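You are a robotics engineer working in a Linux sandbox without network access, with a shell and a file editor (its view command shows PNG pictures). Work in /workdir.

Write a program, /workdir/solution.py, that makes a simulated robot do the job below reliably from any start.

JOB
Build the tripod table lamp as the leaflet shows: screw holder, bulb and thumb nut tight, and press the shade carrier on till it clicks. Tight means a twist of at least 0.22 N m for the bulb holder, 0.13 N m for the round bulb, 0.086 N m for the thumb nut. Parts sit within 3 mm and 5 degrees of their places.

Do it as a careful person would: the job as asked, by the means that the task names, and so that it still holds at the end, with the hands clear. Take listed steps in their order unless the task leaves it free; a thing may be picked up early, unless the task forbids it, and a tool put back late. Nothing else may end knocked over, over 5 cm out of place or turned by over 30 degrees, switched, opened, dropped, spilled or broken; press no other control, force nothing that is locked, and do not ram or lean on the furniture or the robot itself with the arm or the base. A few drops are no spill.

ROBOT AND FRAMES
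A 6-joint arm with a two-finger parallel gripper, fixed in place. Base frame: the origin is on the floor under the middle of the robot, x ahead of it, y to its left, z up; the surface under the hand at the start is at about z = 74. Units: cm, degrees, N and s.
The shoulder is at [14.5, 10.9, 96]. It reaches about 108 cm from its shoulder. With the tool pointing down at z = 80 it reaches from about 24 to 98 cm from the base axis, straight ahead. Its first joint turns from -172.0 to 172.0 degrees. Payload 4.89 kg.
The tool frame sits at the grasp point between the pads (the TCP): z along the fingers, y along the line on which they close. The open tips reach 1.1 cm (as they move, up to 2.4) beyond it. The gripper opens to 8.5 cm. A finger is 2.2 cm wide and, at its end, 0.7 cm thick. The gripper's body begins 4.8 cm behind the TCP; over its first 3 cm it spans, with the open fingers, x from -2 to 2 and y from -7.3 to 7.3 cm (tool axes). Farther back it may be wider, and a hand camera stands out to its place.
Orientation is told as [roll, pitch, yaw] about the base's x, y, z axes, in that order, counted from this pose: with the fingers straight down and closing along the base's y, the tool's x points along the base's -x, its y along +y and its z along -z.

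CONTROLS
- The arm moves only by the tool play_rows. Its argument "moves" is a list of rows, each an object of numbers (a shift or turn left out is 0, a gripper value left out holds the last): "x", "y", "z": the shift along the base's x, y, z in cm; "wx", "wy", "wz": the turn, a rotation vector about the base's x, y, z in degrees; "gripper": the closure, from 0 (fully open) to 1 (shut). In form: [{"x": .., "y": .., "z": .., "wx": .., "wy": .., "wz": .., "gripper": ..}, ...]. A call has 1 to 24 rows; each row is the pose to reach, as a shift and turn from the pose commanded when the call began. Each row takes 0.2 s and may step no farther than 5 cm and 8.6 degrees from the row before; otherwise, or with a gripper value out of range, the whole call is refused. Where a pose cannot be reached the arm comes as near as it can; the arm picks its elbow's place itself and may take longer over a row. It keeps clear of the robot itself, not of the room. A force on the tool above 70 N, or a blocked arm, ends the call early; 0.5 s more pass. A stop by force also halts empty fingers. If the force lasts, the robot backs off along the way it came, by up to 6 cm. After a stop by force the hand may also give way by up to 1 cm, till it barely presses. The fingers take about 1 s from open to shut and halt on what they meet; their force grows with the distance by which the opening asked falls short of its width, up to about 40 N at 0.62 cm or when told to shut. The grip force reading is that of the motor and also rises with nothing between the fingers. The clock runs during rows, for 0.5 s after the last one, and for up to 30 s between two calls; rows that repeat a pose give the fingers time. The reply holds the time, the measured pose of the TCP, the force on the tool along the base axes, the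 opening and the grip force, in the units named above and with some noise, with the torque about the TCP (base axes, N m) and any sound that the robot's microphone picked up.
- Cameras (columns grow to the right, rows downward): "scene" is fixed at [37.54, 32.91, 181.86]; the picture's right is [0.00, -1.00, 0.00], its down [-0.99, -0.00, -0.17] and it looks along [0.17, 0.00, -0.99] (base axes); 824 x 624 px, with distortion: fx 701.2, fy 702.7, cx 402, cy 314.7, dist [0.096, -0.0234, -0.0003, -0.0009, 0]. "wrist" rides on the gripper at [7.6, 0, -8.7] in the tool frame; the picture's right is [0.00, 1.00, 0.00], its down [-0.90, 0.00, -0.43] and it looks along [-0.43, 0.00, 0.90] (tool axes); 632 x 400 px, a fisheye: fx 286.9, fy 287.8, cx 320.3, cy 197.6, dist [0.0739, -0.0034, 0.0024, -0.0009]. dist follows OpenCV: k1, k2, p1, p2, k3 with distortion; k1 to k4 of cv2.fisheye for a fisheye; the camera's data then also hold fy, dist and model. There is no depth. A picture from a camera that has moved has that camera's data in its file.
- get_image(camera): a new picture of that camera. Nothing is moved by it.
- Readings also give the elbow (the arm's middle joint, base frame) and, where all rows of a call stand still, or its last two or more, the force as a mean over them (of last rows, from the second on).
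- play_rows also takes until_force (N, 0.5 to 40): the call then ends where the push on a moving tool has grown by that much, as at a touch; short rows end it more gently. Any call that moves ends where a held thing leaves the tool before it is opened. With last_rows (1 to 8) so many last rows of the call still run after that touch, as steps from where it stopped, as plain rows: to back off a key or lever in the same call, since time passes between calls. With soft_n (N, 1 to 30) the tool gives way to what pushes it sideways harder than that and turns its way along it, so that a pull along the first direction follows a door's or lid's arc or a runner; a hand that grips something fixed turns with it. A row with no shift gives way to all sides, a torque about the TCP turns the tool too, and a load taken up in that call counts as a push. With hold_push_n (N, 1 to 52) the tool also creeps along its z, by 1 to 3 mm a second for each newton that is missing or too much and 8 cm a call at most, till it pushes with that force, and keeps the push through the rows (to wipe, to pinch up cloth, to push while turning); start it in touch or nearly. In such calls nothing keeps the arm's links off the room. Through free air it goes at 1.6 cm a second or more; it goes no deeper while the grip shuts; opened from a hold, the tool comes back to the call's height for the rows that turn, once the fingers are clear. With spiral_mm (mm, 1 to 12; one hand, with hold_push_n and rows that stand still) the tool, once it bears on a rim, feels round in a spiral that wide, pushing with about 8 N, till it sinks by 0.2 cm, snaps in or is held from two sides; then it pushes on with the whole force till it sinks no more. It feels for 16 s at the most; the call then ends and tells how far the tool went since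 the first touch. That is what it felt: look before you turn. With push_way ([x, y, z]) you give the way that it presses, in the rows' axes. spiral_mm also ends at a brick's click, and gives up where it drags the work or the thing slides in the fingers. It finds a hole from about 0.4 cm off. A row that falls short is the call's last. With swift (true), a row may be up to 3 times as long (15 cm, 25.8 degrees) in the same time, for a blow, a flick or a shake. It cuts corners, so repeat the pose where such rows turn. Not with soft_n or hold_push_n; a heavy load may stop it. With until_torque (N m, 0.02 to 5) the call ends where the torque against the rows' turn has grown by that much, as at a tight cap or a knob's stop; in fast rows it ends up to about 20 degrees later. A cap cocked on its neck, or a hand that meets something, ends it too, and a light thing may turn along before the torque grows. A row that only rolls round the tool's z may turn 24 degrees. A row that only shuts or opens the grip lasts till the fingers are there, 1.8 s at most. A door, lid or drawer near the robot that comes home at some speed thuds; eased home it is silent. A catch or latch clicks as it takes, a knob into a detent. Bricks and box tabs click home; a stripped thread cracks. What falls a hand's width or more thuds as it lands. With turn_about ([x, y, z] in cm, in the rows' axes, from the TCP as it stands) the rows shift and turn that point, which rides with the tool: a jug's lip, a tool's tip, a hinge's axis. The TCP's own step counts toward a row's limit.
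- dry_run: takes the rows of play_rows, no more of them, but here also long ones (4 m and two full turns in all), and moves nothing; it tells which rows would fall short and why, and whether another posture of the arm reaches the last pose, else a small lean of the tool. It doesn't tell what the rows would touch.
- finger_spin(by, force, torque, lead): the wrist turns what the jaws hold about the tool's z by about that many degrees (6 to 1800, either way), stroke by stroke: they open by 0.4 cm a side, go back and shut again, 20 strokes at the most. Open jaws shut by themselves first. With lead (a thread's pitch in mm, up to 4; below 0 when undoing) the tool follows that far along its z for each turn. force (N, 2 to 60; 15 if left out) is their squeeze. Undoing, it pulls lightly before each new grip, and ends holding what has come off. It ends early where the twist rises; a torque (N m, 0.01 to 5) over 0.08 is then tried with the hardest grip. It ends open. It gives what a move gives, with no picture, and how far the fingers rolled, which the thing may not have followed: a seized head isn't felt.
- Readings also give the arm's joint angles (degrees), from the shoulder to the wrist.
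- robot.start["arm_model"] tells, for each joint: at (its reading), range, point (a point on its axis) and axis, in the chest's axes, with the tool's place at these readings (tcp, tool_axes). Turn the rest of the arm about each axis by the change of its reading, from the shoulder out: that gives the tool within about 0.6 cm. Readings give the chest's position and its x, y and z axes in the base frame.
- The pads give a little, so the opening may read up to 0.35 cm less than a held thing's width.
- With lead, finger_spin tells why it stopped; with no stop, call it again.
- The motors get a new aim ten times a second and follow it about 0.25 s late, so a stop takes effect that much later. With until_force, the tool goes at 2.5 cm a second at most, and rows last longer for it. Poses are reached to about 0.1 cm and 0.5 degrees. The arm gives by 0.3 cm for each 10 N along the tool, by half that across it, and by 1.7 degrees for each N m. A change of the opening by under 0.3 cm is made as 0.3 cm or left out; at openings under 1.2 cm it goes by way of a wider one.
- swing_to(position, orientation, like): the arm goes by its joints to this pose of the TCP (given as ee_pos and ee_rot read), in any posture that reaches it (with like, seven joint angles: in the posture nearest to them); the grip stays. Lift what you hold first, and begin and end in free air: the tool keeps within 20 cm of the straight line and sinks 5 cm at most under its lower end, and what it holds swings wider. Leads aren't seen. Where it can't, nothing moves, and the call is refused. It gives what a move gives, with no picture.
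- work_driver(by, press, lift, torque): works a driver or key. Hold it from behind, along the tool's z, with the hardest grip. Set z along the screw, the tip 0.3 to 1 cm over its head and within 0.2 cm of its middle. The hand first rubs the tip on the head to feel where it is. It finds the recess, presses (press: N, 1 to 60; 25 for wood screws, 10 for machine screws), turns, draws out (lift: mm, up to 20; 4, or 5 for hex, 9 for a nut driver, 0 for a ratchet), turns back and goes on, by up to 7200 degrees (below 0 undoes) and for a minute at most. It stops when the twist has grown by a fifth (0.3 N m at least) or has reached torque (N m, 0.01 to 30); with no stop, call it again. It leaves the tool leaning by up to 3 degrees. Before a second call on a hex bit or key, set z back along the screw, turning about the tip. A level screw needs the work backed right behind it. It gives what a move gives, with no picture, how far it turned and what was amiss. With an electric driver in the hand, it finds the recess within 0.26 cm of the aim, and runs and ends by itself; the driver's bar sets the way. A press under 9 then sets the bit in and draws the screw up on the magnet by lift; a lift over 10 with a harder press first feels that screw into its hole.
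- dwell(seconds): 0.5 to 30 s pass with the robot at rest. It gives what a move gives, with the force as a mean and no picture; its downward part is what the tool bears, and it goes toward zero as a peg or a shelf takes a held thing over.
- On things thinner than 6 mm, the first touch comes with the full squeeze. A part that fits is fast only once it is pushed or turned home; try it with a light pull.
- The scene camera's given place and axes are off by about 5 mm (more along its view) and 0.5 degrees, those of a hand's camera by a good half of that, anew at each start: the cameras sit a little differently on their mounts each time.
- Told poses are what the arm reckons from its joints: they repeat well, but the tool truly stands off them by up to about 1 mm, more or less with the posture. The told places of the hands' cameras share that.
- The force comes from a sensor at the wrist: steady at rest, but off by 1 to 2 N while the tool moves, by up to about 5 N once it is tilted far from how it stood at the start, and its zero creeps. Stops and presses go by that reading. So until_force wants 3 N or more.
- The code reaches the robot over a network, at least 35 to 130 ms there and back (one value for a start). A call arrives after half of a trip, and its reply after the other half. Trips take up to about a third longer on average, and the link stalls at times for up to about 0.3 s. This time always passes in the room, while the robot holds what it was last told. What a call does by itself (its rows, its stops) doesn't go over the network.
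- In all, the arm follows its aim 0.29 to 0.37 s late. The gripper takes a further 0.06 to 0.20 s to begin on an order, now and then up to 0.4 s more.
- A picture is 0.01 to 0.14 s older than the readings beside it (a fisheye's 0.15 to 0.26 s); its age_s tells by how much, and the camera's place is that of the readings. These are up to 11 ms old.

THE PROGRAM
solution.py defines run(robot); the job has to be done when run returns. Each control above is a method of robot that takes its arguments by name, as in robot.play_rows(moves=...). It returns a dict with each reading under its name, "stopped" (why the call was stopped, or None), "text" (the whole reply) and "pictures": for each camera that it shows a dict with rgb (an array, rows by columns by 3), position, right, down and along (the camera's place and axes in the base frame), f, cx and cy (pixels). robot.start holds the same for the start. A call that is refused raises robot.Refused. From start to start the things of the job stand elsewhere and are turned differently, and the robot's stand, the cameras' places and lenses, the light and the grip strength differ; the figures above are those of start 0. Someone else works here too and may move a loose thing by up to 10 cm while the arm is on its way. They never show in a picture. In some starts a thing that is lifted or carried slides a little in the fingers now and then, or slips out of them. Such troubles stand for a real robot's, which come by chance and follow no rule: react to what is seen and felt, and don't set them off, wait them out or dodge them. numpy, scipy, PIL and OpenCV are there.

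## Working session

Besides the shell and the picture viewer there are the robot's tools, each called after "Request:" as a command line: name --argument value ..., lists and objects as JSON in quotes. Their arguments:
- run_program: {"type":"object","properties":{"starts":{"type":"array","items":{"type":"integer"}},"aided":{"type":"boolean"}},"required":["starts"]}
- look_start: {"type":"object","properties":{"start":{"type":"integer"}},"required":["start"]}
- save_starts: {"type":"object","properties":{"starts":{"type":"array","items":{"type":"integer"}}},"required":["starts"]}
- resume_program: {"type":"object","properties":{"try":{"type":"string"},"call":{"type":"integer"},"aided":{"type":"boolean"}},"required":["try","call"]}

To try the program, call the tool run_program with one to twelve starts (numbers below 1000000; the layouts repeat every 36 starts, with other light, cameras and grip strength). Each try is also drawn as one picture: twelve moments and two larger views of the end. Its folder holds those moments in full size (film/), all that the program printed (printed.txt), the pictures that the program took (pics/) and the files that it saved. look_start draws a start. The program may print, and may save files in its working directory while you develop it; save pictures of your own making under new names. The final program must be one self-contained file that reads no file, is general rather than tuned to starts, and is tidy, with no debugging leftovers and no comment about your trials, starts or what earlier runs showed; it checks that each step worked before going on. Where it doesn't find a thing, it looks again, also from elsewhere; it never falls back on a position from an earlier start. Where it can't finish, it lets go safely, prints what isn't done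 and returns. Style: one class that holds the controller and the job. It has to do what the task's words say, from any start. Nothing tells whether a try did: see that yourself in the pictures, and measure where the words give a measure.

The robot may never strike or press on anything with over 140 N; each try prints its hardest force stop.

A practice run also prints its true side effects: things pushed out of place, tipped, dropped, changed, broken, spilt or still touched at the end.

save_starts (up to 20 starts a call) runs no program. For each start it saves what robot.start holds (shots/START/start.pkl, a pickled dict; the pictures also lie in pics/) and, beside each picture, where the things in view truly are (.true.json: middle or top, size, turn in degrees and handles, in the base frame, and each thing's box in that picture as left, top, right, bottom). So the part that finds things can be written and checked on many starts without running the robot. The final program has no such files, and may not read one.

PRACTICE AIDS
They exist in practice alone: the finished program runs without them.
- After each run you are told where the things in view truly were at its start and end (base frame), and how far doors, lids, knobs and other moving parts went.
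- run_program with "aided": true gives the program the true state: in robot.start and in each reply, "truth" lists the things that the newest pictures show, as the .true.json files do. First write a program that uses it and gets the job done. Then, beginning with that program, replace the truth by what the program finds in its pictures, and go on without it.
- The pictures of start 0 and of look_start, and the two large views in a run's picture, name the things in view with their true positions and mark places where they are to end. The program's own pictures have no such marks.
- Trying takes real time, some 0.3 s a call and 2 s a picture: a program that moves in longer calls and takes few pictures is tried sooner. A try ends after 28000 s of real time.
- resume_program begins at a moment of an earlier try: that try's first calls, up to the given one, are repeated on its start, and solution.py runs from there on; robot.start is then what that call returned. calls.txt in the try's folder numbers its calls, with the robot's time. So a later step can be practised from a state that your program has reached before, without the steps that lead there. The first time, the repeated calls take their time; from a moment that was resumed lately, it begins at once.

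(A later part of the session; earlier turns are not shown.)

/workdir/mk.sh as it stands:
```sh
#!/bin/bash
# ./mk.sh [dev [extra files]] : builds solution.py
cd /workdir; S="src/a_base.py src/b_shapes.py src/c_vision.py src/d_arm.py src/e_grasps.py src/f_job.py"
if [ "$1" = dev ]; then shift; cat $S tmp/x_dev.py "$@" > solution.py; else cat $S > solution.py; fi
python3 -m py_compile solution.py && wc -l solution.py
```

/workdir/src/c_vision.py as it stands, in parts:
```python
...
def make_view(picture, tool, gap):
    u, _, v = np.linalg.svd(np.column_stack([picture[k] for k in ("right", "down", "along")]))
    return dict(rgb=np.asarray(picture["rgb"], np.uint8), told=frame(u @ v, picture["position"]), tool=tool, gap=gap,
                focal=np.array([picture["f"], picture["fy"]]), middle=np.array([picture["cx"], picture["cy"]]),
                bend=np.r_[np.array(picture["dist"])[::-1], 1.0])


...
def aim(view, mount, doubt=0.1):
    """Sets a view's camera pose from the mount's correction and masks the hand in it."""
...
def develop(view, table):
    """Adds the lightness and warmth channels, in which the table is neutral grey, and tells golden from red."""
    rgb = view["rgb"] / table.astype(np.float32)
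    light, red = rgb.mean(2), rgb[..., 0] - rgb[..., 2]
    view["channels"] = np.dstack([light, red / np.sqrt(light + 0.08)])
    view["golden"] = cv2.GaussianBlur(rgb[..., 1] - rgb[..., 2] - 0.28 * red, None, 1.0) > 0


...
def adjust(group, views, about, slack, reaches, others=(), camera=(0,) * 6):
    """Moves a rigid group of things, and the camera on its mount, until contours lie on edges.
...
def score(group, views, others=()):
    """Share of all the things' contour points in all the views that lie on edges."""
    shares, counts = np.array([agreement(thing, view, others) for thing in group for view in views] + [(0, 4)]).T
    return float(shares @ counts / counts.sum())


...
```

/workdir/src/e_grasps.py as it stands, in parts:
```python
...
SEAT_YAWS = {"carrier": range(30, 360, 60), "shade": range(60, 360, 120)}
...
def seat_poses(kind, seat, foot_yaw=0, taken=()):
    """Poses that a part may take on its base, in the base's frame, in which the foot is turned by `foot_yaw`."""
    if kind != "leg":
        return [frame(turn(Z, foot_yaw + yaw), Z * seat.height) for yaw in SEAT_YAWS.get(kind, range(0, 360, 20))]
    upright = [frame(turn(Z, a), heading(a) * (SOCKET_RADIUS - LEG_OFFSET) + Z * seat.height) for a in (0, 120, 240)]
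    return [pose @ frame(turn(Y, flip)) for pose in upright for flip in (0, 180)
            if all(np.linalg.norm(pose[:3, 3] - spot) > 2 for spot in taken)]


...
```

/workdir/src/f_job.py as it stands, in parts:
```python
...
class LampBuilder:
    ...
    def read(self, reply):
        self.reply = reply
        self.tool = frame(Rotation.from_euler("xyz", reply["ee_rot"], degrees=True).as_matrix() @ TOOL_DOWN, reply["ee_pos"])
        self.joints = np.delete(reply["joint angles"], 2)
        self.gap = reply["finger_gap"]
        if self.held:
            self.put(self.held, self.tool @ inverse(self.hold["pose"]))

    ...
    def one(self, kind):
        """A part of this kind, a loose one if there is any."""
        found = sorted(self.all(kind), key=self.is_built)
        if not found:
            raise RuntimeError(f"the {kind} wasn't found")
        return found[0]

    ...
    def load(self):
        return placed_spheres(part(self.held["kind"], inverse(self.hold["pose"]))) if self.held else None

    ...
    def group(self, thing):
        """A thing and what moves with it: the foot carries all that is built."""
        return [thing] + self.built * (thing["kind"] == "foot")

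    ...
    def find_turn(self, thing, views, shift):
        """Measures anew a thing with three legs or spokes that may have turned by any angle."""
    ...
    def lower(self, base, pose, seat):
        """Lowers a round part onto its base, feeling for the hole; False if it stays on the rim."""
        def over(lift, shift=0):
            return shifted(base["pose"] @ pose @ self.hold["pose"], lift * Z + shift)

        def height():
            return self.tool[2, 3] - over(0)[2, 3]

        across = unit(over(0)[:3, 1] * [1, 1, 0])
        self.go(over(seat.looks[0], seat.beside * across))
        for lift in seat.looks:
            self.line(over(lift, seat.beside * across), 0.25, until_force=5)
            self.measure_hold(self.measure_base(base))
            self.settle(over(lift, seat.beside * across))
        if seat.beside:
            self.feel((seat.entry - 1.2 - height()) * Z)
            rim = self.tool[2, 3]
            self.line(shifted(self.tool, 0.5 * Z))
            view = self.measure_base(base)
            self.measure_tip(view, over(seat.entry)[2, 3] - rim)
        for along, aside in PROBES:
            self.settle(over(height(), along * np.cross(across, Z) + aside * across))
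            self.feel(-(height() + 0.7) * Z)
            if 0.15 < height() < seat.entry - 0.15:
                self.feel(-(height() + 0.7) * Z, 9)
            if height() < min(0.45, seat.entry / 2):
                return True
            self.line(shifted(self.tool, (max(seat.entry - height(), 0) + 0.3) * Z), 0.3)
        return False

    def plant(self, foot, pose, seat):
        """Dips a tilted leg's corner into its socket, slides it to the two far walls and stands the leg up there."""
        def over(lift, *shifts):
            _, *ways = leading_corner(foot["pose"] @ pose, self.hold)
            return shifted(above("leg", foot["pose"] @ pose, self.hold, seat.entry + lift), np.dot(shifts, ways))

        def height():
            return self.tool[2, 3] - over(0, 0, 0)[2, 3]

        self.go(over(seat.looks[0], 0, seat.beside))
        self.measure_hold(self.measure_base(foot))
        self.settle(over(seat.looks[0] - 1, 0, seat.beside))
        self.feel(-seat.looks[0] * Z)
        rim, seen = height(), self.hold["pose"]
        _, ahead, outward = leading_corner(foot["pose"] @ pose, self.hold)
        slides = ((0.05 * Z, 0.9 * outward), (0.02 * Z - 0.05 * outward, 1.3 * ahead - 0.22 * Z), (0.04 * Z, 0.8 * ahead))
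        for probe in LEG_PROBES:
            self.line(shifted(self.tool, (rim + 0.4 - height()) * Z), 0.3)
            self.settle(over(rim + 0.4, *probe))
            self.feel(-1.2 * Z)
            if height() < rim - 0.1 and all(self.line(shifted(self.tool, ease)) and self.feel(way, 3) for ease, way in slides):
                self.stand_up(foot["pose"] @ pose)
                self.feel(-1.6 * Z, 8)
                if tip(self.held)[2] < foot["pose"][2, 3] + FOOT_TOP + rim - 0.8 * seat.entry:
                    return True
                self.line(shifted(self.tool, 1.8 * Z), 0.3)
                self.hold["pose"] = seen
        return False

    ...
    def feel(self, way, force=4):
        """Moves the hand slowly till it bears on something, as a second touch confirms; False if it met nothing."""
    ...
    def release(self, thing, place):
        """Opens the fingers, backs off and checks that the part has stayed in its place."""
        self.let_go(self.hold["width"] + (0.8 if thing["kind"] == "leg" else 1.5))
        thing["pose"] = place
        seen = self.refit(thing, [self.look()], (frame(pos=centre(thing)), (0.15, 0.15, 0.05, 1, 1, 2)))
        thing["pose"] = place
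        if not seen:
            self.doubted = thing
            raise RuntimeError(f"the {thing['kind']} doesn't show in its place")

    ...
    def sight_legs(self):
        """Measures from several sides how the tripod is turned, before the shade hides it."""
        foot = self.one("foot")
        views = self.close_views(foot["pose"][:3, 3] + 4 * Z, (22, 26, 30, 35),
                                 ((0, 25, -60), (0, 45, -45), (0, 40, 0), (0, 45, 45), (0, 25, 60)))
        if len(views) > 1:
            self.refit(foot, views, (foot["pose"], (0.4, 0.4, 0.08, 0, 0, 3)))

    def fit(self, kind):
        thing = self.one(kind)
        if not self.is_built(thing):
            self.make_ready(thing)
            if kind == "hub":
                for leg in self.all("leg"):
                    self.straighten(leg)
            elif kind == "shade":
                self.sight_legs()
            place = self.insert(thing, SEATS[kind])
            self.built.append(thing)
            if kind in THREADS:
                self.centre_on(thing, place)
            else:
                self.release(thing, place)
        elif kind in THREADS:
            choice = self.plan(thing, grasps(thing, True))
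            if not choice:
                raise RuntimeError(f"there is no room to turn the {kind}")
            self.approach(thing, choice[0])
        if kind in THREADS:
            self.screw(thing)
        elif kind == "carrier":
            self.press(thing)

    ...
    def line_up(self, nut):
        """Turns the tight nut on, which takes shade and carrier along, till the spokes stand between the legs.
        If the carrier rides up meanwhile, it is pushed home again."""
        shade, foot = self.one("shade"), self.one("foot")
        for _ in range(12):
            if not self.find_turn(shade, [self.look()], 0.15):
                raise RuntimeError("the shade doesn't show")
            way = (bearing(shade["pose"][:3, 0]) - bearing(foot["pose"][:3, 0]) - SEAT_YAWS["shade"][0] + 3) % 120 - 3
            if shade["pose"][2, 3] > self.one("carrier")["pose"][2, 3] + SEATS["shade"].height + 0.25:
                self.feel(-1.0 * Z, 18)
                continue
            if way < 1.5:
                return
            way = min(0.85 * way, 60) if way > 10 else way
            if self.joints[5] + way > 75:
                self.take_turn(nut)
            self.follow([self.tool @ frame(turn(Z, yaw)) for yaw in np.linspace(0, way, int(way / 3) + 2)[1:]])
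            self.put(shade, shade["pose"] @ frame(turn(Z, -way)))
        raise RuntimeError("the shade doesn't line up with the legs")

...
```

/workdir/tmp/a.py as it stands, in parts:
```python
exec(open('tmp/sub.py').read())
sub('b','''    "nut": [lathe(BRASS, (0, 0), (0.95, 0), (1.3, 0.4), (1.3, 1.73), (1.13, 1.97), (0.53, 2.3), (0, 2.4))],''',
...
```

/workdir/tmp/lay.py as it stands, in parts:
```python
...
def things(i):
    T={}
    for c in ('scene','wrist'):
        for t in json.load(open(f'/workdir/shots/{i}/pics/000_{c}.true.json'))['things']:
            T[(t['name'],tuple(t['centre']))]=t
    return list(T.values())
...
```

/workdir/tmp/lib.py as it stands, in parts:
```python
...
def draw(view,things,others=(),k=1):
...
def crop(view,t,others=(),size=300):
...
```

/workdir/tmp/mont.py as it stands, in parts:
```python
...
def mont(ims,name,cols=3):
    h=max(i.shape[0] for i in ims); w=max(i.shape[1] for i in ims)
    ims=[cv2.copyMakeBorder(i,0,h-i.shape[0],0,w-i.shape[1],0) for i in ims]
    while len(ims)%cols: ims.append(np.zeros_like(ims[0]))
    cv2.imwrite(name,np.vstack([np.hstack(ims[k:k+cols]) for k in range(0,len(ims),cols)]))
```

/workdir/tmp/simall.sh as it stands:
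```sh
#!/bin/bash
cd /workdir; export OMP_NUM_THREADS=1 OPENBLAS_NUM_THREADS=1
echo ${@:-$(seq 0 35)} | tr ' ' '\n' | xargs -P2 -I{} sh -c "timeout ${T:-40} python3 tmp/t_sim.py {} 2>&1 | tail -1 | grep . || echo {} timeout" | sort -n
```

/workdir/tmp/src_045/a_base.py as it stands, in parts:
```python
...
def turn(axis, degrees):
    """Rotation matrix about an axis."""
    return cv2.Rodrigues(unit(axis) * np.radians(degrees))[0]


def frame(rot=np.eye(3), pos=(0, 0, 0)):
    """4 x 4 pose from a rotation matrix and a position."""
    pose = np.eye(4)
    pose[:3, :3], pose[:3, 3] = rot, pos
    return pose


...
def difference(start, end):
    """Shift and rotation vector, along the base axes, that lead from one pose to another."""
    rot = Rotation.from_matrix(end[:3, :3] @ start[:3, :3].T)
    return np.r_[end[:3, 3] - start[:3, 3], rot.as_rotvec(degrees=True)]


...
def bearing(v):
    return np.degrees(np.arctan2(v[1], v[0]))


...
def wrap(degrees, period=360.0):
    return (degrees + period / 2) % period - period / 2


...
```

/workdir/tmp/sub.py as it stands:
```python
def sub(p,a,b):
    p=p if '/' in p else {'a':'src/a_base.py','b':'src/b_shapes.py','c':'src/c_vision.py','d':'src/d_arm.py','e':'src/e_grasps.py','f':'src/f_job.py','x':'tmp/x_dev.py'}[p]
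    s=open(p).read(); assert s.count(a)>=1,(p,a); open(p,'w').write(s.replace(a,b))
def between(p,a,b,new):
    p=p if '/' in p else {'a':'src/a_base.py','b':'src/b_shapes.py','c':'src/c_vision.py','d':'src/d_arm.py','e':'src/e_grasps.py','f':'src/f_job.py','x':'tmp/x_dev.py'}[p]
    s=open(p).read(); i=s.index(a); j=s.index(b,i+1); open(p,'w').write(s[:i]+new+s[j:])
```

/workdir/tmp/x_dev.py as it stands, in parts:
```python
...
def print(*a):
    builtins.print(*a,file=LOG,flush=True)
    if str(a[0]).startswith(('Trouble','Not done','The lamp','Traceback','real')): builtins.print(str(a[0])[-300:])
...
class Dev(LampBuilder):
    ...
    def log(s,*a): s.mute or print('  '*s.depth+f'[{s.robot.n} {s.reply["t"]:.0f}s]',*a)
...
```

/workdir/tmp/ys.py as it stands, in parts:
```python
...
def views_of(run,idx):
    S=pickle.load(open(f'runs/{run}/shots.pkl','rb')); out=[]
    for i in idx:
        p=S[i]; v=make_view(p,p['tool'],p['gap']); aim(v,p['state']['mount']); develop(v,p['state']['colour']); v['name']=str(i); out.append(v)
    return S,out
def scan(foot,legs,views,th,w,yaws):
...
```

```bash
cd /workdir && grep -n "\[687 \|\[652 " runs/063_start90/log.txt | cut -c1-200; awk '/\] fit shade/{f=1} f' runs/063_start96/log.txt | grep -E "shade" | cut -c1-200; cat > tmp/ys4.py <<'E'
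exec(open('tmp/ys.py').read().split("if __name__")[0])
S=pickle.load(open('runs/063_start90/shots.pkl','rb')); idx=[i for i,p in enumerate(S) if 670<p['call']<=687]; print(idx)
S,V=views_of('063_start90',idx); st=S[idx[0]]['state']; th=st['things']; foot=[t for t in th if t['kind']=='foot'][0]; B=[th[j] for j in st['built']]
g=[foot]+B; adjust(g,V,foot['pose'],(.4,.4,.08,0,0,0),(.5,.35,.25,.15,.12),th)
ys=np.arange(-8,10,1.0); print(ys+.6)
for w in ((.2,.8),(1,.8)):
    for v in V: print(w,(100*scan(foot,B[:3],[v],th,np.array(w),ys)).round().astype(int))
mont([crop(v,foot,th,500) if 0 else draw(v,g,th,2)[50:700,350:950] for v in V],'tmp/m.png',3)
E
python3 tmp/ys4.py
```

```text
201:  [652 1367s] refit carrier ['77'] OK 0.78 moved [-0.01 -0.01 -0.37  1.1   0.75  4.61] err [ 0.16 -0.29  0.14] tilt 1.3/0
202:  [652 1367s] press carrier
205:  [687 1416s] refit foot ['78', '79', '80', '81', '82'] OK 0.63 moved [-0.14  0.09 -0.16  0.    0.    3.86] err [-0.06 -0.08 -0.03] tilt 0.0/0 yaw 4.4
206:  [687 1416s] insert shade
207:    [687 1416s] pick shade [13. 84. 74.] cost 0.00 q [ 76.  56.  47. 103.  90.  34.]
[668 1489s] fit shade
  [685 1515s] insert shade
    [685 1515s] pick shade [30. 92. 74.] cost 0.40 q [ 67.  67.  31. 114.  90.   1.]
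    [690 1529s] refit shade ['87'] OK 0.86 moved [-0.02  0.    0.    0.    0.   -0.03] err [ 0.09 -0.1  -0.01] tilt 0.0/0 yaw 0.1
    [701 1547s] hold shade 88 0.86 -> 0.91 (859) in tool [ 0.04 -0.02 -0.02 -0.04  0.02  0.15] err [ 0.08 -0.08  0.01] tilt 0.3/1 yaw 0.3
    [708 1562s] hold shade 89 0.90 -> 0.91 (862) in tool [ 0.02  0.01  0.01 -0.03 -0.01  0.02] err [ 0.06 -0.07  0.  ] tilt 1.7/2 yaw -0.1
  [722 1590s] refit shade ['90'] OK 0.88 moved [-0.09 -0.03  0.11  0.12  0.16 -0.02] err [ 0.09 -0.1   0.01] tilt 2.0/2 yaw -0.3
    [736 1613s] refit shade ['92'] OK 0.94 moved [-0.04  0.   -0.    0.01  0.16  0.06] err [ 0.08 -0.11  0.04] tilt 2.1/2 yaw -0.3
    [745 1630s] refit shade ['93'] OK 0.93 moved [-0.01 -0.   -0.   -0.01  0.03 -0.01] err [ 0.08 -0.1   0.02] tilt 2.0/2 yaw -0.3
      [871 1947s] find_turn shade True 0.59 [  0.     0.1   -0.08   1.82  -0.95 -57.73] err [-0.12 -0.01 -0.06] tilt 2.0/0 yaw 7.0
      [884 1974s] find_turn shade True 0.61 [-0.    0.09 -0.09 -0.52  0.27 16.38] err [-0.12  0.08 -0.15] tilt 2.0/0 yaw -3.5
      [887 1982s] find_turn shade True 0.56 [ 0.05 -0.01 -0.03 -0.25  0.13  7.83] err [-0.17  0.08 -0.18] tilt 2.0/0 yaw 3.3
      [890 1990s] find_turn shade True 0.58 [ 0.   -0.06  0.13  0.01 -0.01 -0.4 ] err [-0.16  0.02 -0.05] tilt 2.0/0 yaw 3.0
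[78, 79, 80, 81, 82]
[-7.4 -6.4 -5.4 -4.4 -3.4 -2.4 -1.4 -0.4  0.6  1.6  2.6  3.6  4.6  5.6
  6.6  7.6  8.6  9.6]
(0.2, 0.8) [10 11 12 15 19 23 26 28 29 27 25 23 21 20 18 16 15 13]
(0.2, 0.8) [11 12 15 18 24 31 40 48 50 44 36 30 26 24 21 18 13 11]
(0.2, 0.8) [14 16 19 21 24 29 33 43 44 38 34 30 26 23 19 17 15 14]
(0.2, 0.8) [16 17 19 21 26 31 39 45 47 42 34 28 26 28 28 29 33 39]
(0.2, 0.8) [12 14 16 19 22 25 29 32 33 32 30 28 25 23 21 19 16 15]
(1, 0.8) [16 17 20 26 35 44 56 66 62 51 44 39 34 30 27 25 19 23]
(1, 0.8) [18 21 25 30 36 43 53 67 73 63 48 38 32 30 31 28 21 19]
(1, 0.8) [20 22 25 29 34 42 49 63 67 59 50 40 32 27 23 21 19 18]
(1, 0.8) [27 28 30 34 39 46 59 74 72 55 42 34 33 36 38 39 44 50]
(1, 0.8) [16 20 22 28 35 40 54 66 63 51 43 36 30 26 23 21 20 21]
```

View /workdir/tmp/m.png

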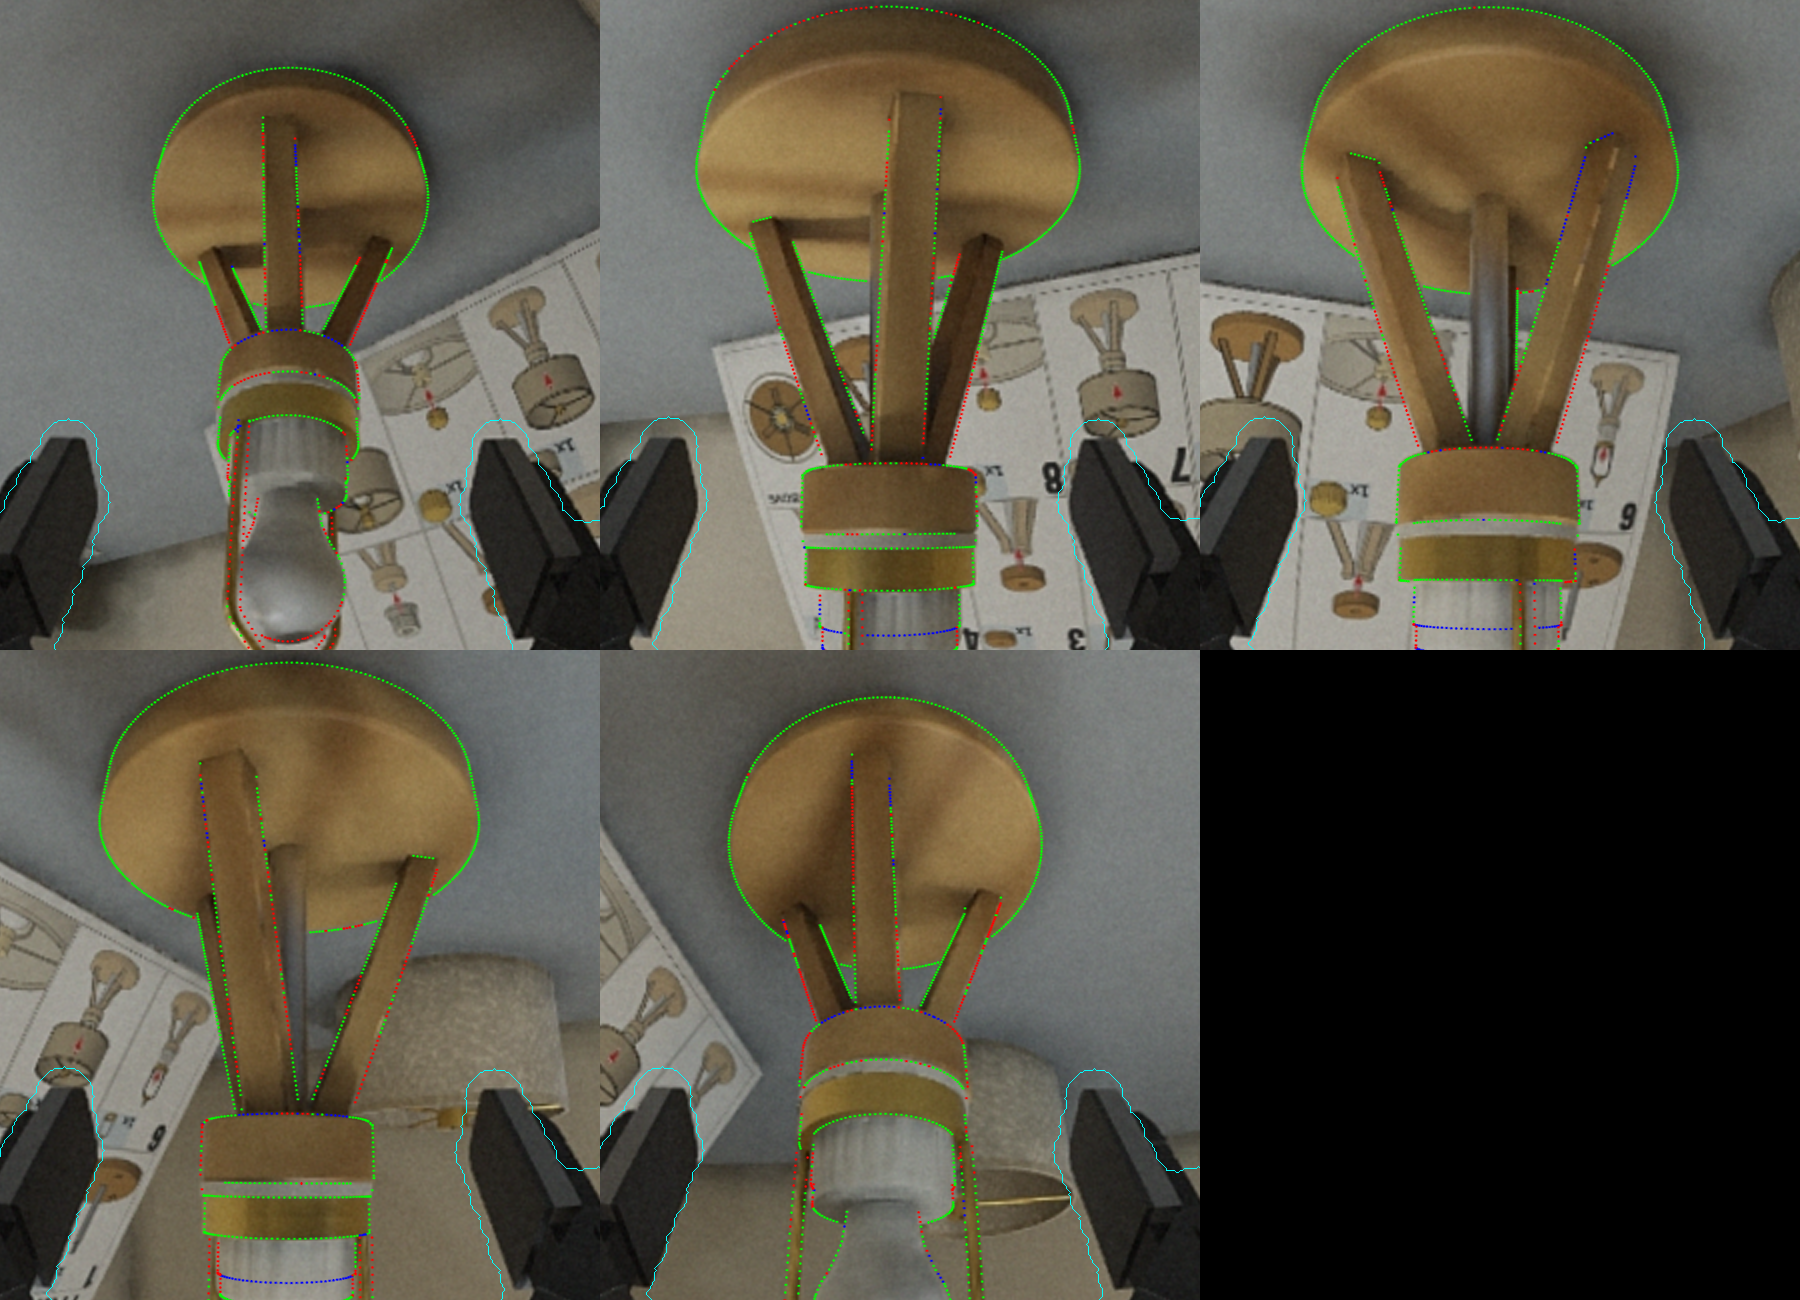

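```bash
cd /workdir && python3 - <<'E'
exec(open('tmp/sub.py').read())
sub('f','''            elif kind == "shade":
                self.sight_legs()''','''            elif kind == "carrier":
                self.sight_legs()''')
sub('f','''"""Measures from several sides how the tripod is turned, before the shade hides it."""''','''"""Measures from several sides how the tripod is turned, as carrier and shade have to line up with it."""''')
sub('f','''(0.15, 0.15, 0.05, 1, 1, 2)))
        thing["pose"] = place
''','''(0.15, 0.15, 0.05, 1, 1, 2)))
        turned = difference(place, thing["pose"])[5] if thing["kind"] == "carrier" else 0
        thing["pose"] = place @ frame(turn(Z, turned))
''')
sub('e','''    if kind != "leg":
        return [frame(turn(Z, foot_yaw + yaw)''','''    if kind == "shade":
        foot_yaw -= wrap(foot_yaw + SEAT_YAWS["carrier"][0], 60)
    if kind != "leg":
        return [frame(turn(Z, foot_yaw + yaw)''')
sub('e','''    """Poses that a part may take on its base, in the base's frame, in which the foot is turned by `foot_yaw`."""''','''    """Poses that a part may take on its base, in the base's frame, in which the foot is turned by `foot_yaw`.
    The shade is set true to the carrier, as both are later turned together."""''')
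sub('f','''        shade, foot = self.one("shade"), self.one("foot")
        for _ in range(12):''','''        shade, foot = self.one("shade"), self.one("foot")
        shade["pose"] = frame(turn(Z, bearing(shade["pose"][:3, 0])), [*self.tool[:2, 3], shade["pose"][2, 3]])
        for _ in range(12):''')
E
cat > tmp/ys5.py <<'E'
exec(open('tmp/lib.py').read())
for f in ('e_grasps','f_job'): exec(compile(open(f'src/{f}.py').read(),f'src/{f}.py','exec'))
import re
class B(LampBuilder):
    def __init__(s): pass
for run in sys.argv[1:]:
    S=pickle.load(open(f'{run}/shots.pkl','rb')); N=[int(m.group(1)) for m in re.finditer(r'\[(\d+) \d+s\] find_turn shade',open(f'{run}/log.txt').read())]; res=[]
    for n in N[:6]:
        p=[p for p in S if p['call']==n][0]; st=p['state']; s=B(); s.things=[dict(t) for t in st['things']]; s.built=[s.things[j] for j in st['built']]; s.held=None
        v=make_view(p,p['tool'],p['gap']); aim(v,st['mount']); develop(v,st['colour']); sh=s.one('shade')
        sh['pose']=frame(turn(Z,bearing(sh['pose'][:3,0])),[*p['tool'][:2,3],sh['pose'][2,3]])
        s.find_turn(sh,[v],.15); u=[u for u in p['truth'] if u['name']=='drum shade'][0]
        res.append('%5.1f(%.2f z%.2f)'%(wrap(bearing(sh['pose'][:3,0])-u['yaw']+150,120),score([sh],[v],s.things),sh['pose'][2,3]+5.29-u['centre'][2]))
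    print(run,*res,flush=True)
E
python3 tmp/ys5.py runs/063_start96 runs/063_start91 runs/063_start95 runs/063_start93; sed -n '/fit carrier/,$p' runs/063_start89/log.txt | grep -v twist | cut -c1-190 | head -120
```

```text
runs/063_start96   0.3(0.93 z-0.04)  -0.4(0.93 z-0.06)  -0.1(0.94 z-0.02)   0.5(0.95 z-0.03)
runs/063_start91   0.1(0.91 z0.11)  -0.0(0.91 z0.11)  -0.1(0.91 z0.01)  -0.2(0.89 z0.10)  -0.5(0.89 z0.08)  -0.2(0.92 z0.11)
runs/063_start95   0.5(0.86 z-0.08)   0.0(0.89 z-0.05)   0.2(0.81 z-0.03)  -1.6(0.79 z-0.07)
runs/063_start93   0.4(0.88 z-0.04)  -0.1(0.87 z-0.06)   0.3(0.89 z0.04)   0.1(0.91 z0.01)   0.2(0.90 z0.03)  -0.4(0.90 z0.04)
  [323 685s] refit carrier ['40', '51', '50', '41', '48'] OK 0.78 moved [-0.02  0.05 -0.03 -0.17  0.07  0.1 ] err [-0.01  0.21 -0.07] tilt 101.2/101
  [323 685s] refit nut ['51', '50', '40', '41', '42'] OK 0.85 moved [-0.04  0.04  0.    0.    0.    0.  ] err [-0.01  0.16  0.  ] tilt 0.0/0
  [323 685s] search
     foot [27.88 71.55 82.08] err [-0.02  0.25 -0.02] tilt 0.0/0 yaw 1.4
     shade [18.17 93.24 79.29] err [-0.03  0.24 -0.01] tilt 0.0/0 yaw -0.3
     leg [29.76 68.7  81.58] err [-0.04  0.1  -0.02] tilt 180.0/1
     leg [24.47 71.35 81.58] err [-0.03  0.15 -0.02] tilt 0.0/180
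     leg [29.42 74.61 81.58] err [ 0.12  0.21 -0.02] tilt 180.0/1
     hub [31.55 55.43 75.  ] err [-0.05  0.13  0.  ] tilt 0.0/0
     holder [40.5  45.7  75.79] err [ 0.    0.2  -0.02] tilt 0.0/0
     stand [49.77 36.52 75.  ] err [-0.03  0.12  0.  ] tilt 0.0/0
     carrier [19.49 49.41 75.73] err [-0.01  0.21 -0.07] tilt 101.2/101
     nut [20.79 60.66 75.2 ] err [-0.01  0.16  0.  ] tilt 0.0/0
     bulb [49.68 35.24 77.41] err [-0.02  0.24  0.01] tilt 75.1/76
     mount [ 0.24  0.28 -0.13 -0.06  0.39 -0.03]
[334 741s] choose_site
  [334 741s] insert bulb
    [334 741s] pick bulb [49. 32. 77.] cost 0.00 q [ 36.  38.  94. 113. 111. -46.]
    [338 749s] refit bulb ['56'] OK 0.95 moved [-0.04  0.04 -0.11  1.73 -0.15 -0.05] err [-0.06  0.25 -0.01] tilt 73.4/76
    [345 760s] held gap 3.72 F [-1.9, -0.7, 0.9]
    [349 768s] refit stand ['57'] OK 0.92 moved [ 0.01 -0.01  0.    0.    0.    0.  ] err [-0.02  0.1   0.  ] tilt 0.0/0
    [349 768s] hold bulb 57 0.18 -> 0.82 (102) in tool [ -1.28  -0.19   1.71   2.32 -12.58  -1.94] err [0.09 0.16 0.03] tilt 12.9/12
    [354 779s] sink 1.85 of 3.10 True z 76.06 calls 3 F [0.5, -1.6, 2.8]
    [357 781s] refit stand ['58'] OK 0.93 moved [ 0.02 -0.02  0.    0.    0.    0.  ] err [0.   0.09 0.  ] tilt 0.0/0
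    [357 781s] tip rise -0.05 58 0.84 -> 0.85 (99) moved [-0.01 -0.06  0.  ] err [0.13 0.1  0.07] tilt 1.1/1
    [363 794s] sink 2.09 of 2.91 True z 74.52 calls 3 F [1.1, -2.3, 2.3]
  [367 799s] refit bulb ['59'] OK 0.88 moved [-0.05  0.02  0.1   0.11  0.36  0.01] err [0.08 0.1  0.05] tilt 0.4/0
  [367 799s] carry_foot 1.8
    [367 799s] pick foot [28. 72. 74.] cost 0.00 q [ 63.  39.  71. 110.  90.  -1.]
    [371 815s] refit foot ['60'] OK 0.61 moved [-0.02 -0.08 -0.04  0.    0.    0.  ] err [-0.04  0.18 -0.06] tilt 0.0/0 yaw 1.4
    [378 826s] held gap 0.96 F [-1.1, -1.3, -13.5]
    [382 838s] sink 1.75 of 2.81 True z 74.04 calls 3 F [-1.8, 1.1, -9.1]
    [390 848s] find_turn foot True 0.65 [-0.09 -0.03 -0.02  0.    0.    0.05] err [ 0.01  0.19 -0.04] tilt 0.0/0 yaw 1.5
[390 848s] fit hub
  [390 848s] straighten leg
    [394 863s] refit foot ['63'] OK 0.59 moved [-0.01  0.02  0.02  0.    0.   -0.  ] err [-0.    0.21 -0.02] tilt 0.0/0 yaw 1.5
    [402 876s] sink 0.01 of 1.20 True z 87.00 calls 2 F [-1.0, -1.2, 0.6]
  [404 880s] straighten leg
    [409 891s] refit foot ['64'] OK 0.60 moved [ 0.05 -0.05 -0.05  0.    0.    0.  ] err [ 0.05  0.17 -0.07] tilt 0.0/0 yaw 1.5
    [417 904s] sink 0.01 of 1.20 True z 86.86 calls 2 F [0.3, -1.0, 1.0]
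  [419 908s] straighten leg
    [423 914s] refit foot ['65'] OK 0.56 moved [-0.04  0.03  0.02  0.    0.    0.  ] err [ 0.    0.2  -0.05] tilt 0.0/0 yaw 1.5
    [430 926s] sink 0.00 of 1.20 True z 86.87 calls 2 F [-0.4, -0.4, 0.2]
  [432 930s] insert hub
    [432 930s] pick hub [32. 55. 74.] cost 0.00 q [ 53.  35. 105. 140.  90.  -7.]
    [436 936s] refit hub ['66'] OK 0.89 moved [ 0.04 -0.03  0.    0.    0.    0.  ] err [-0.01  0.1   0.  ] tilt 0.0/0
    [443 947s] held gap 5.6 F [-0.8, -0.3, 0.3]
    [447 952s] refit foot ['67'] OK 0.55 moved [-0.03 -0.01  0.01  0.    0.    0.  ] err [-0.02  0.19 -0.05] tilt 0.0/0 yaw 1.5
    [447 952s] hold hub 67 0.60 -> 0.72 (116) in tool [ 0.01  0.05 -0.06 -0.01 -0.04 -0.  ] err [0.01 0.09 0.06] tilt 0.1/1
    [455 974s] sink 4.84 of 5.64 True z 87.06 calls 4 F [-0.6, -0.8, 1.9]
  [459 980s] refit hub ['68'] OK 0.51 moved [-0.    0.07  0.05  0.22 -0.12 -0.  ] err [-0.03  0.15  0.01] tilt 0.3/0
[459 980s] fit holder
  [459 980s] insert holder
    [459 980s] pick holder [41. 46. 74.] cost 0.00 q [ 39.  31. 112. 142.  90.  -1.]
    [463 986s] refit holder ['69'] OK 0.80 moved [ 0.01 -0.    0.    0.    0.    0.  ] err [ 0.01  0.19 -0.02] tilt 0.0/0
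Trouble: the holder isn't between the fingers.
[472 1003s] survey
  [519 1106s] refit foot ['82', '81', '80', '83', '71'] OK 0.67 moved [-0.    0.11  0.04  0.    0.    0.  ] err [-0.03  0.3  -0.01] tilt 0.0/0 yaw 1.5
  [519 1106s] refit shade ['81', '82', '83', '70', '80'] OK 0.77 moved [-0.01  0.03  0.    0.    0.    0.12] err [-0.03  0.27 -0.01] tilt 0.0/0 yaw -0.2
  [519 1106s] refit stand ['71', '79', '78', '72', '70'] OK 0.86 moved [-0.05  0.04  0.    0.    0.    0.  ] 
  [519 1106s] refit carrier ['70', '82', '81', '71', '80'] OK 0.77 moved [-0.01  0.01 -0.03  0.06  0.09 -0.04] err [-0.02  0.23 -0.09] tilt 101.1/101
  [519 1106s] refit nut ['81', '82', '70', '83', '80'] OK 0.85 moved [0.01 0.01 0.   0.   0.   0.  ] err [0.01 0.17 0.  ] tilt 0.0/0
  [519 1106s] refit bulb ['71', '79', '78', '72', '70'] OK 0.84 moved [-0.11  0.03  0.    0.    0.    0.  ] err [-0.01  0.11 -0.05] tilt 0.0/0
  [519 1106s] search
     foot [31.87 72.3  82.09] err [-0.03  0.3  -0.01] tilt 0.0/0 yaw 1.5
     shade [18.17 93.27 79.29] err [-0.03  0.27 -0.01] tilt 0.0/0 yaw -0.2
     leg [33.76 69.44 81.59] err [ 0.06  0.24 -0.01] tilt 180.0/0
     leg [28.46 72.09 81.59] err [-0.04  0.09 -0.01] tilt 0.0/180
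     leg [33.4  75.36 81.59] err [-0.1   0.36 -0.01] tilt 180.0/0
     hub [31.87 72.3  87.99] err [-0.03  0.2  -0.01] tilt 0.0/0
     stand [49.76 36.53 75.  ] err [-0.04  0.13  0.  ] tilt 0.0/0
     carrier [19.48 49.43 75.71] err [-0.02  0.23 -0.09] tilt 101.1/101
     nut [20.81 60.67 75.2 ] err [0.01 0.17 0.  ] tilt 0.0/0
     bulb [49.69 36.51 77.75] err [-0.01  0.11 -0.05] tilt 0.0/0
     holder [40.59 52.66 75.79] err [-0.01  0.16 -0.02] tilt 0.0/0
     mount [ 0.24  0.28 -0.13 -0.06  0.39 -0.03]
[531 1138s] fit holder
  [531 1138s] insert holder
    [531 1138s] pick holder [41. 53. 74.] cost 0.00 q [ 44.  36. 101. 137.  90.   4.]
    [536 1153s] refit holder ['88'] OK 0.83 moved [-0.01  0.01  0.    0.    0.    0.  ] err [-0.02  0.17 -0.02] tilt 0.0/0
    [543 1165s] held gap 4.49 F [-0.4, 0.0, -1.0]
    [547 1170s] refit foot ['89'] OK 0.53 moved [ 0.01 -0.12 -0.02  0.    0.    0.  ] err [-0.02  0.17 -0.03] tilt 0.0/0 yaw 1.5
    [547 1170s] hold holder 89 0.79 -> 0.92 (115) in tool [ 0.07  0.06 -0.09 -0.   -0.01  0.01] err [-0.06  0.1   0.03] tilt 0.1/0
    [553 1183s] sink 2.02 of 3.39 True z 90.33 calls 3 F [-0.3, 0.9, 1.7]
    [556 1186s] refit foot ['90'] OK 0.54 moved [ 0.    0.02 -0.02  0.    0.    0.  ] err [-0.02  0.19 -0.05] tilt 0.0/0 yaw 1.5
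    [556 1186s] tip rise -0.19 90 0.92 -> 0.92 (116) moved [ 0.01  0.01 -0.08] err [-0.02  0.08  0.01] tilt 0.1/0
    [561 1195s] sink 1.35 of 2.13 True z 89.43 calls 2 F [-1.4, -2.2, 1.8]
  [565 1200s] centre [-0.07  0.05  0.01 -0.4   0.31  0.  ]
  [565 1200s] screw holder
      [566] finger_spin {'fingers rolled': 1050.0, 'strokes': 7} gap 6.68
    [567 1295s] tighten holder
[596 1331s] fit bulb
  [596 1331s] insert bulb
    [596 1331s] pick bulb [50. 37. 74.] cost 0.00 q [ 26.  27. 111. 139.  90.  43.]
    [600 1339s] refit bulb ['91'] OK 0.87 moved [ 0.06 -0.03  0.    0.    0.    0.  ] err [ 0.05  0.08 -0.05] tilt 0.0/0
    [605 1348s] held gap 3.8 F [-0.9, -0.6, 1.0]
    [609 1355s] refit foot ['92'] OK 0.62 moved [-0.01 -0.03  0.02  0.    0.    0.  ] err [-0.02  0.06 -0.03] tilt 0.0/0 yaw 2.5
    [609 1355s] hold bulb 92 0.38 -> 0.86 (85) in tool [-0.2   0.04 -0.1   0.16 -0.99 -0.  ] err [0.05 0.13 0.04] tilt 1.1/1
    [615 1368s] sink 2.05 of 3.35 True z 92.62 calls 3 F [-1.3, 0.4, 1.8]
    [618 1370s] refit foot ['93'] OK 0.60 moved [ 0.01  0.04 -0.04  0.    0.    0.  ] err [-0.01  0.09 -0.07] tilt 0.0/0 yaw 2.5
    [618 1370s] tip rise -0.14 93 0.82 -> 0.83 (89) moved [ 0.01  0.05 -0.06] err [0.05 0.15 0.01] tilt 0.4/1
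    [623 1380s] sink 1.21 of 2.05 True z 91.92 calls 2 F [-0.4, 0.8, 1.4]
  [627 1385s] centre [-0.04  0.28  0.    0.09 -0.71  0.  ]
  [627 1385s] screw bulb
      [628] finger_spin {'fingers rolled': 1050.0, 'strokes': 7} gap 5.53
    [629 1476s] tighten bulb
[664 1520s] fit carrier
  [664 1520s] insert carrier
    [664 1520s] pick carrier [25. 48. 77.] cost 0.25 q [ 70.  33. 109. 128. 117. -93.]
    [668 1528s] refit carrier ['94'] OK 0.87 moved [ 0.   -0.04  0.07  0.36 -0.   -0.04] err [-0.02  0.19 -0.01] tilt 101.0/101
    [675 1539s] held gap 5.49 F [-1.6, 0.3, 0.2]
    [680 1550s] refit foot ['95'] OK 0.70 moved [-0.08 -0.26  0.15  0.    0.    0.  ] err [-0.09 -0.16  0.08] tilt 0.0/0 yaw 2.5
    [680 1550s] hold carrier 95 0.64 -> 0.80 (312) in tool [ 0.12 -0.   -0.06  0.83  0.83  0.29] err [0.02 0.04 0.06] tilt 0.5/0
    [686 1560s] refit foot ['96'] OK 0.71 moved [-0.    0.06 -0.04  0.    0.    0.  ] err [-0.09 -0.1   0.04] tilt 0.0/0 yaw 2.5
    [686 1560s] hold carrier 96 0.80 -> 0.83 (289) in tool [ 0.03  0.01 -0.09  0.72  0.14  0.22] err [0.05 0.05 0.03] tilt 0.3/0
    [695 1579s] sink 3.09 of 3.82 True z 90.37 calls 4 F [3.3, -1.3, 0.3]
  [699 1584s] refit carrier ['97'] OK 0.87 moved [ 0.05  0.06  0.01  1.24 -1.01 -2.33] err [-0.04  0.03  0.02] tilt 1.6/2
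  [699 1584s] press carrier
      [714] play_rows {'heard': 'snap'} gap 1.0
[718 1615s] fit shade
```

```bash
cd /workdir && sed -n '/choose_site/,/Trouble/p' runs/063_start89/log.txt | head -30 | cut -c1-200; echo ...; sed -n '/\] fit nut/,$p' runs/063_start89/log.txt | grep -v "twist\|^     " | cut -c1-200 | head -60
```

```text
[244 518s] choose_site
  [244 518s] insert bulb
    [244 518s] pick bulb [34. 39. 74.] cost 0.50 q [ 37.  23. 146. 186.  89.  -2.]
    [249 531s] refit bulb ['36'] OK 0.86 moved [-0.04 -0.1   0.08 -0.99  1.19 -0.38] err [-0.09  0.06  0.07] tilt 72.3/73
    [256 542s] held gap 3.72 F [0.3, -1.4, 0.4]
    [260 549s] refit stand ['37'] OK 0.71 moved [ 0.12 -0.07  0.    0.    0.    0.  ] err [0.05 0.12 0.  ] tilt 0.0/0
    [260 549s] hold bulb 37 0.07 -> 0.98 (66) in tool [ 0.19  0.02  1.14 -0.01  1.98  0.02] err [ 0.06  1.05 -0.36] tilt 2.1/40
    [265 563s] sink 3.13 of 3.16 False z 74.84 calls 2 F [-1.8, -1.1, 1.0]
    [268 565s] refit stand ['38'] OK 0.68 moved [-0.02  0.18  0.    0.    0.    0.  ] err [0.02 0.2  0.  ] tilt 0.0/0
    [268 565s] tip rise 1.17 38 0.96 -> 0.46 (65) moved [0.18 0.23 1.14] err [0.3  1.39 0.88] tilt 1.7/37
    [271 572s] sink 0.86 of 2.69 True z 75.53 calls 2 F [-1.2, -0.5, 1.6]
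    [274 581s] sink 1.66 of 1.83 False z 73.89 calls 3 F [-0.4, -0.8, 3.1]
  [278 586s] refit bulb ['39'] NO 0.23 moved [0. 0. 0. 0. 0. 0.] err [0.22 1.7  0.35] tilt 0.0/76
Trouble: the bulb doesn't show in its place.
[334 741s] choose_site
  [334 741s] insert bulb
    [334 741s] pick bulb [49. 32. 77.] cost 0.00 q [ 36.  38.  94. 113. 111. -46.]
    [338 749s] refit bulb ['56'] OK 0.95 moved [-0.04  0.04 -0.11  1.73 -0.15 -0.05] err [-0.06  0.25 -0.01] tilt 73.4/76
    [345 760s] held gap 3.72 F [-1.9, -0.7, 0.9]
    [349 768s] refit stand ['57'] OK 0.92 moved [ 0.01 -0.01  0.    0.    0.    0.  ] err [-0.02  0.1   0.  ] tilt 0.0/0
    [349 768s] hold bulb 57 0.18 -> 0.82 (102) in tool [ -1.28  -0.19   1.71   2.32 -12.58  -1.94] err [0.09 0.16 0.03] tilt 12.9/12
    [354 779s] sink 1.85 of 3.10 True z 76.06 calls 3 F [0.5, -1.6, 2.8]
    [357 781s] refit stand ['58'] OK 0.93 moved [ 0.02 -0.02  0.    0.    0.    0.  ] err [0.   0.09 0.  ] tilt 0.0/0
    [357 781s] tip rise -0.05 58 0.84 -> 0.85 (99) moved [-0.01 -0.06  0.  ] err [0.13 0.1  0.07] tilt 1.1/1
    [363 794s] sink 2.09 of 2.91 True z 74.52 calls 3 F [1.1, -2.3, 2.3]
  [367 799s] refit bulb ['59'] OK 0.88 moved [-0.05  0.02  0.1   0.11  0.36  0.01] err [0.08 0.1  0.05] tilt 0.4/0
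  [367 799s] carry_foot 1.8
    [367 799s] pick foot [28. 72. 74.] cost 0.00 q [ 63.  39.  71. 110.  90.  -1.]
    [371 815s] refit foot ['60'] OK 0.61 moved [-0.02 -0.08 -0.04  0.    0.    0.  ] err [-0.04  0.18 -0.06] tilt 0.0/0 yaw 1.4
    [378 826s] held gap 0.96 F [-1.1, -1.3, -13.5]
...
[773 1716s] fit nut
  [773 1716s] insert nut
    [773 1716s] pick nut [21. 61. 74.] cost 0.00 q [ 64.  36. 102. 138.  90. -36.]
    [777 1727s] refit nut ['107'] OK 0.86 moved [ 0.02 -0.07  0.    0.    0.    0.  ] err [0.02 0.1  0.  ] tilt 0.0/0
    [784 1738s] held gap 2.68 F [-1.3, 0.3, 0.7]
    [785 1741s] short, left [ 16.51   6.63  14.03   0.65  -0.38 -39.67] q [ 70.7  27.8  88.  115.6  89.9 -29.2] F [-1.2, 0.4, 0.1] T [-0.08, -0.19, -0.01] stopped in row 5: the held thing left the too
Trouble: the nut slipped out of the fingers.
[786 1743s] survey
  [833 1846s] refit foot ['118', '119', '108', '116', '109'] OK 0.71 moved [-0.07  0.04  0.25  0.    0.    0.  ] err [-0.    0.14  0.07] tilt 0.0/0 yaw -0.8
  [833 1846s] refit stand ['116', '115', '109', '117', '110'] OK 0.92 moved [-0.01  0.02  0.    0.    0.    0.  ] 
  [833 1846s] search
[837 1867s] fit nut
  [837 1867s] relay nut
    [837 1867s] pick nut [22. 66. 74.] cost 0.85 q [ 66.  42. 115. 191.  93.   5.]
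    [842 1881s] refit nut ['123'] OK 0.86 moved [ 0.01 -0.02  0.    0.    0.    0.  ] err [0.03 0.08 0.  ] tilt 0.0/0
    [849 1892s] short, left [0.01 0.01 0.48 0.   0.   0.  ] q [ 65.9  37.2 115.5 186.8  93.5   4.9] F [0.5, -0.8, 2.1] T [-0.05, 0.14, 0.07] stopped in row 5: the held thing left the tool; the command
Trouble: the nut slipped out of the fingers.
[850 1896s] survey
  [897 1998s] refit foot ['135', '134', '124', '125', '137'] OK 0.69 moved [ 0.    0.01 -0.05  0.    0.    0.  ] err [0.   0.15 0.03] tilt 0.0/0 yaw -0.8
  [897 1998s] refit stand ['131', '132', '125', '133', '126'] OK 0.92 moved [-0.01 -0.    0.    0.    0.    0.  ] 
  [897 1998s] search
[902 2023s] fit nut
  [902 2023s] relay nut
    [902 2023s] pick nut [22. 66. 74.] cost 0.85 q [ 66.  42. 115. 191.  93.   5.]
    [907 2037s] refit nut ['139'] OK 0.85 moved [-0.02 -0.03  0.    0.    0.    0.  ] err [-0.03  0.08  0.  ] tilt 0.0/0
    [914 2048s] held gap 2.6 F [1.1, -1.1, 0.2]
    [914 2048s] set_down
  [925 2066s] insert nut
    [925 2066s] pick nut [20. 62. 74.] cost 0.00 q [ 65.  37. 100. 137.  90.  65.]
    [928 2071s] refit nut ['142'] OK 0.90 moved [-0.02  0.05  0.    0.    0.    0.  ] err [-0.08  0.23  0.  ] tilt 0.0/0
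    [935 2082s] held gap 2.6 F [-0.9, -0.2, 0.6]
    [940 2092s] refit foot ['143'] OK 0.70 moved [-0.   -0.01  0.    0.    0.    0.  ] err [-0.    0.14  0.03] tilt 0.0/0 yaw -0.8
    [940 2092s] refit shade ['143'] OK 0.92 moved [ 0.01  0.    0.   -0.11  0.18 -4.  ] err [ 0.01  0.11 -0.01] tilt 0.4/0 yaw 0.1
    [940 2092s] hold nut 143 0.32 -> 0.65 (40) in tool [-0.06  0.09 -0.07  0.    0.01  0.01] err [-0.02  0.07  0.06] tilt 0.8/1
    [946 2106s] sink 2.05 of 3.30 True z 101.44 calls 3 F [-0.5, 0.4, 1.6]
    [949 2108s] refit foot ['144'] OK 0.80 moved [-0.   -0.04  0.01  0.    0.    0.  ] err [-0.01  0.1   0.04] tilt 0.0/0 yaw -0.8
    [949 2108s] refit shade ['144'] OK 0.92 moved [ 0.01  0.01  0.   -0.08  0.01 -0.01] err [ 0.01  0.08 -0.  ] tilt 0.3/0 yaw 0.1
    [949 2108s] tip rise -0.05 144 0.60 -> 0.60 (41) moved [ 0.02  0.02 -0.04] err [-0.01  0.16 -0.03] tilt 0.7/1
    [954 2118s] sink 0.66 of 1.48 True z 101.24 calls 2 F [-1.1, -0.6, 1.8]
  [958 2122s] centre [-0.04  0.11 -0.03 -0.08  0.06  0.1 ]
  [958 2122s] screw nut
    [961 2286s] tighten nut
    [1125 2478s] line_up nut
[1135 2505s] withdraw
The lamp is built.
real 1265 s cpu 184 s mem 386 MB
```

```bash
cd /workdir && python3 - <<'E'
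exec(open('tmp/sub.py').read())
sub('f','''            self.feel((seat.entry - 1.2 - height()) * Z)
            rim''','''            if not self.feel((seat.entry - 1.2 - height()) * Z):
                return False
            rim''')
sub('f','''        self.feel(-seat.looks[0] * Z)
        rim''','''        if not self.feel(-seat.looks[0] * Z):
            return False
        rim''')
E
cat tmp/x_drop.py; grep -h -A1 "hold \(holder\|bulb\|nut\|leg\) " runs/05*/log.txt runs/063*/log.txt | grep "sink" | awk '{print $7}' | sort | uniq -c;  grep -A1 "hold \(holder\|bulb\|nut\|leg\) " runs/05*/log.txt runs/063*/log.txt | grep "sink.*False" | cut -c1-150; T=120 tmp/simall.sh 0 5 | cut -c1-200; ./mk.sh dev tmp/x_drop.py
```

```text
class Dropper(Dev):
    def __init__(s,robot):
        super().__init__(robot); s.rng=np.random.default_rng(int(np.asarray(robot.start['pictures']['wrist']['rgb']).sum()))
        s.drops={k:int(s.rng.integers(3)) if k=='leg' else int(s.rng.integers(2)) if k=='bulb' else 0 for k in s.rng.choice(KINDS,NDROP,replace=False)}; s.armed=False; print('drops',s.drops)
    def pick(s,t,hold,lift=4.0):
        super().pick(t,hold,lift); k=t['kind']
        if k in s.drops:
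            s.armed=s.drops[k]==0; s.drops[k]-=1
    def go(s,goal):
        if not(s.armed and s.held): return super().go(goal)
        s.armed=False; path=s.route(goal)
        if path is None: raise RuntimeError('no free way')
        k=int(s.rng.uniform()**1.7*0.8*len(path))
        if k: s.follow(path[:k])
        P=[p for a,b in zip([s.tool]+path[k:k+3],path[k:k+3]) for p in straight(a,b,4.5)]; g=float(np.clip(1-(s.hold['width']+1.5)/8.5,0,1))
        s.log('DROP',s.held['kind'],k,len(path),centre(s.held))
        s.read(s.robot.play_rows(moves=[dict(zip(ROW_KEYS,map(float,difference(s.tool,p))),gripper=g) for p in P+P[-1:]]))
        s.set_gap(s.hold['width']+2.5); s.pause(); t,s.held=s.held,None; s.lose(t,'was dropped')
def run(robot):
    d=Dropper(robot)
    try: MAIN(d)
    except Exception: print(traceback.format_exc())
    finally: d.save(); print('real %.0f s cpu %.0f s mem %d MB'%(time.time()-d.t0,time.process_time(),resource.getrusage(0).ru_maxrss/1024))
KINDS=['leg','hub','holder','bulb','carrier','shade','nut']; NDROP=3
      1 False
    300 True
runs/063_start89/log.txt-    [265 563s] sink 3.13 of 3.16 False z 74.84 calls 2 F [-1.8, -1.1, 1.0]
0 OK 16s 1231 rows foot 2/-60; relay nut 5 t0; foot 9/0
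5 OK 16s 1256 rows foot 0/-120; foot 6/0
2297 solution.py
```

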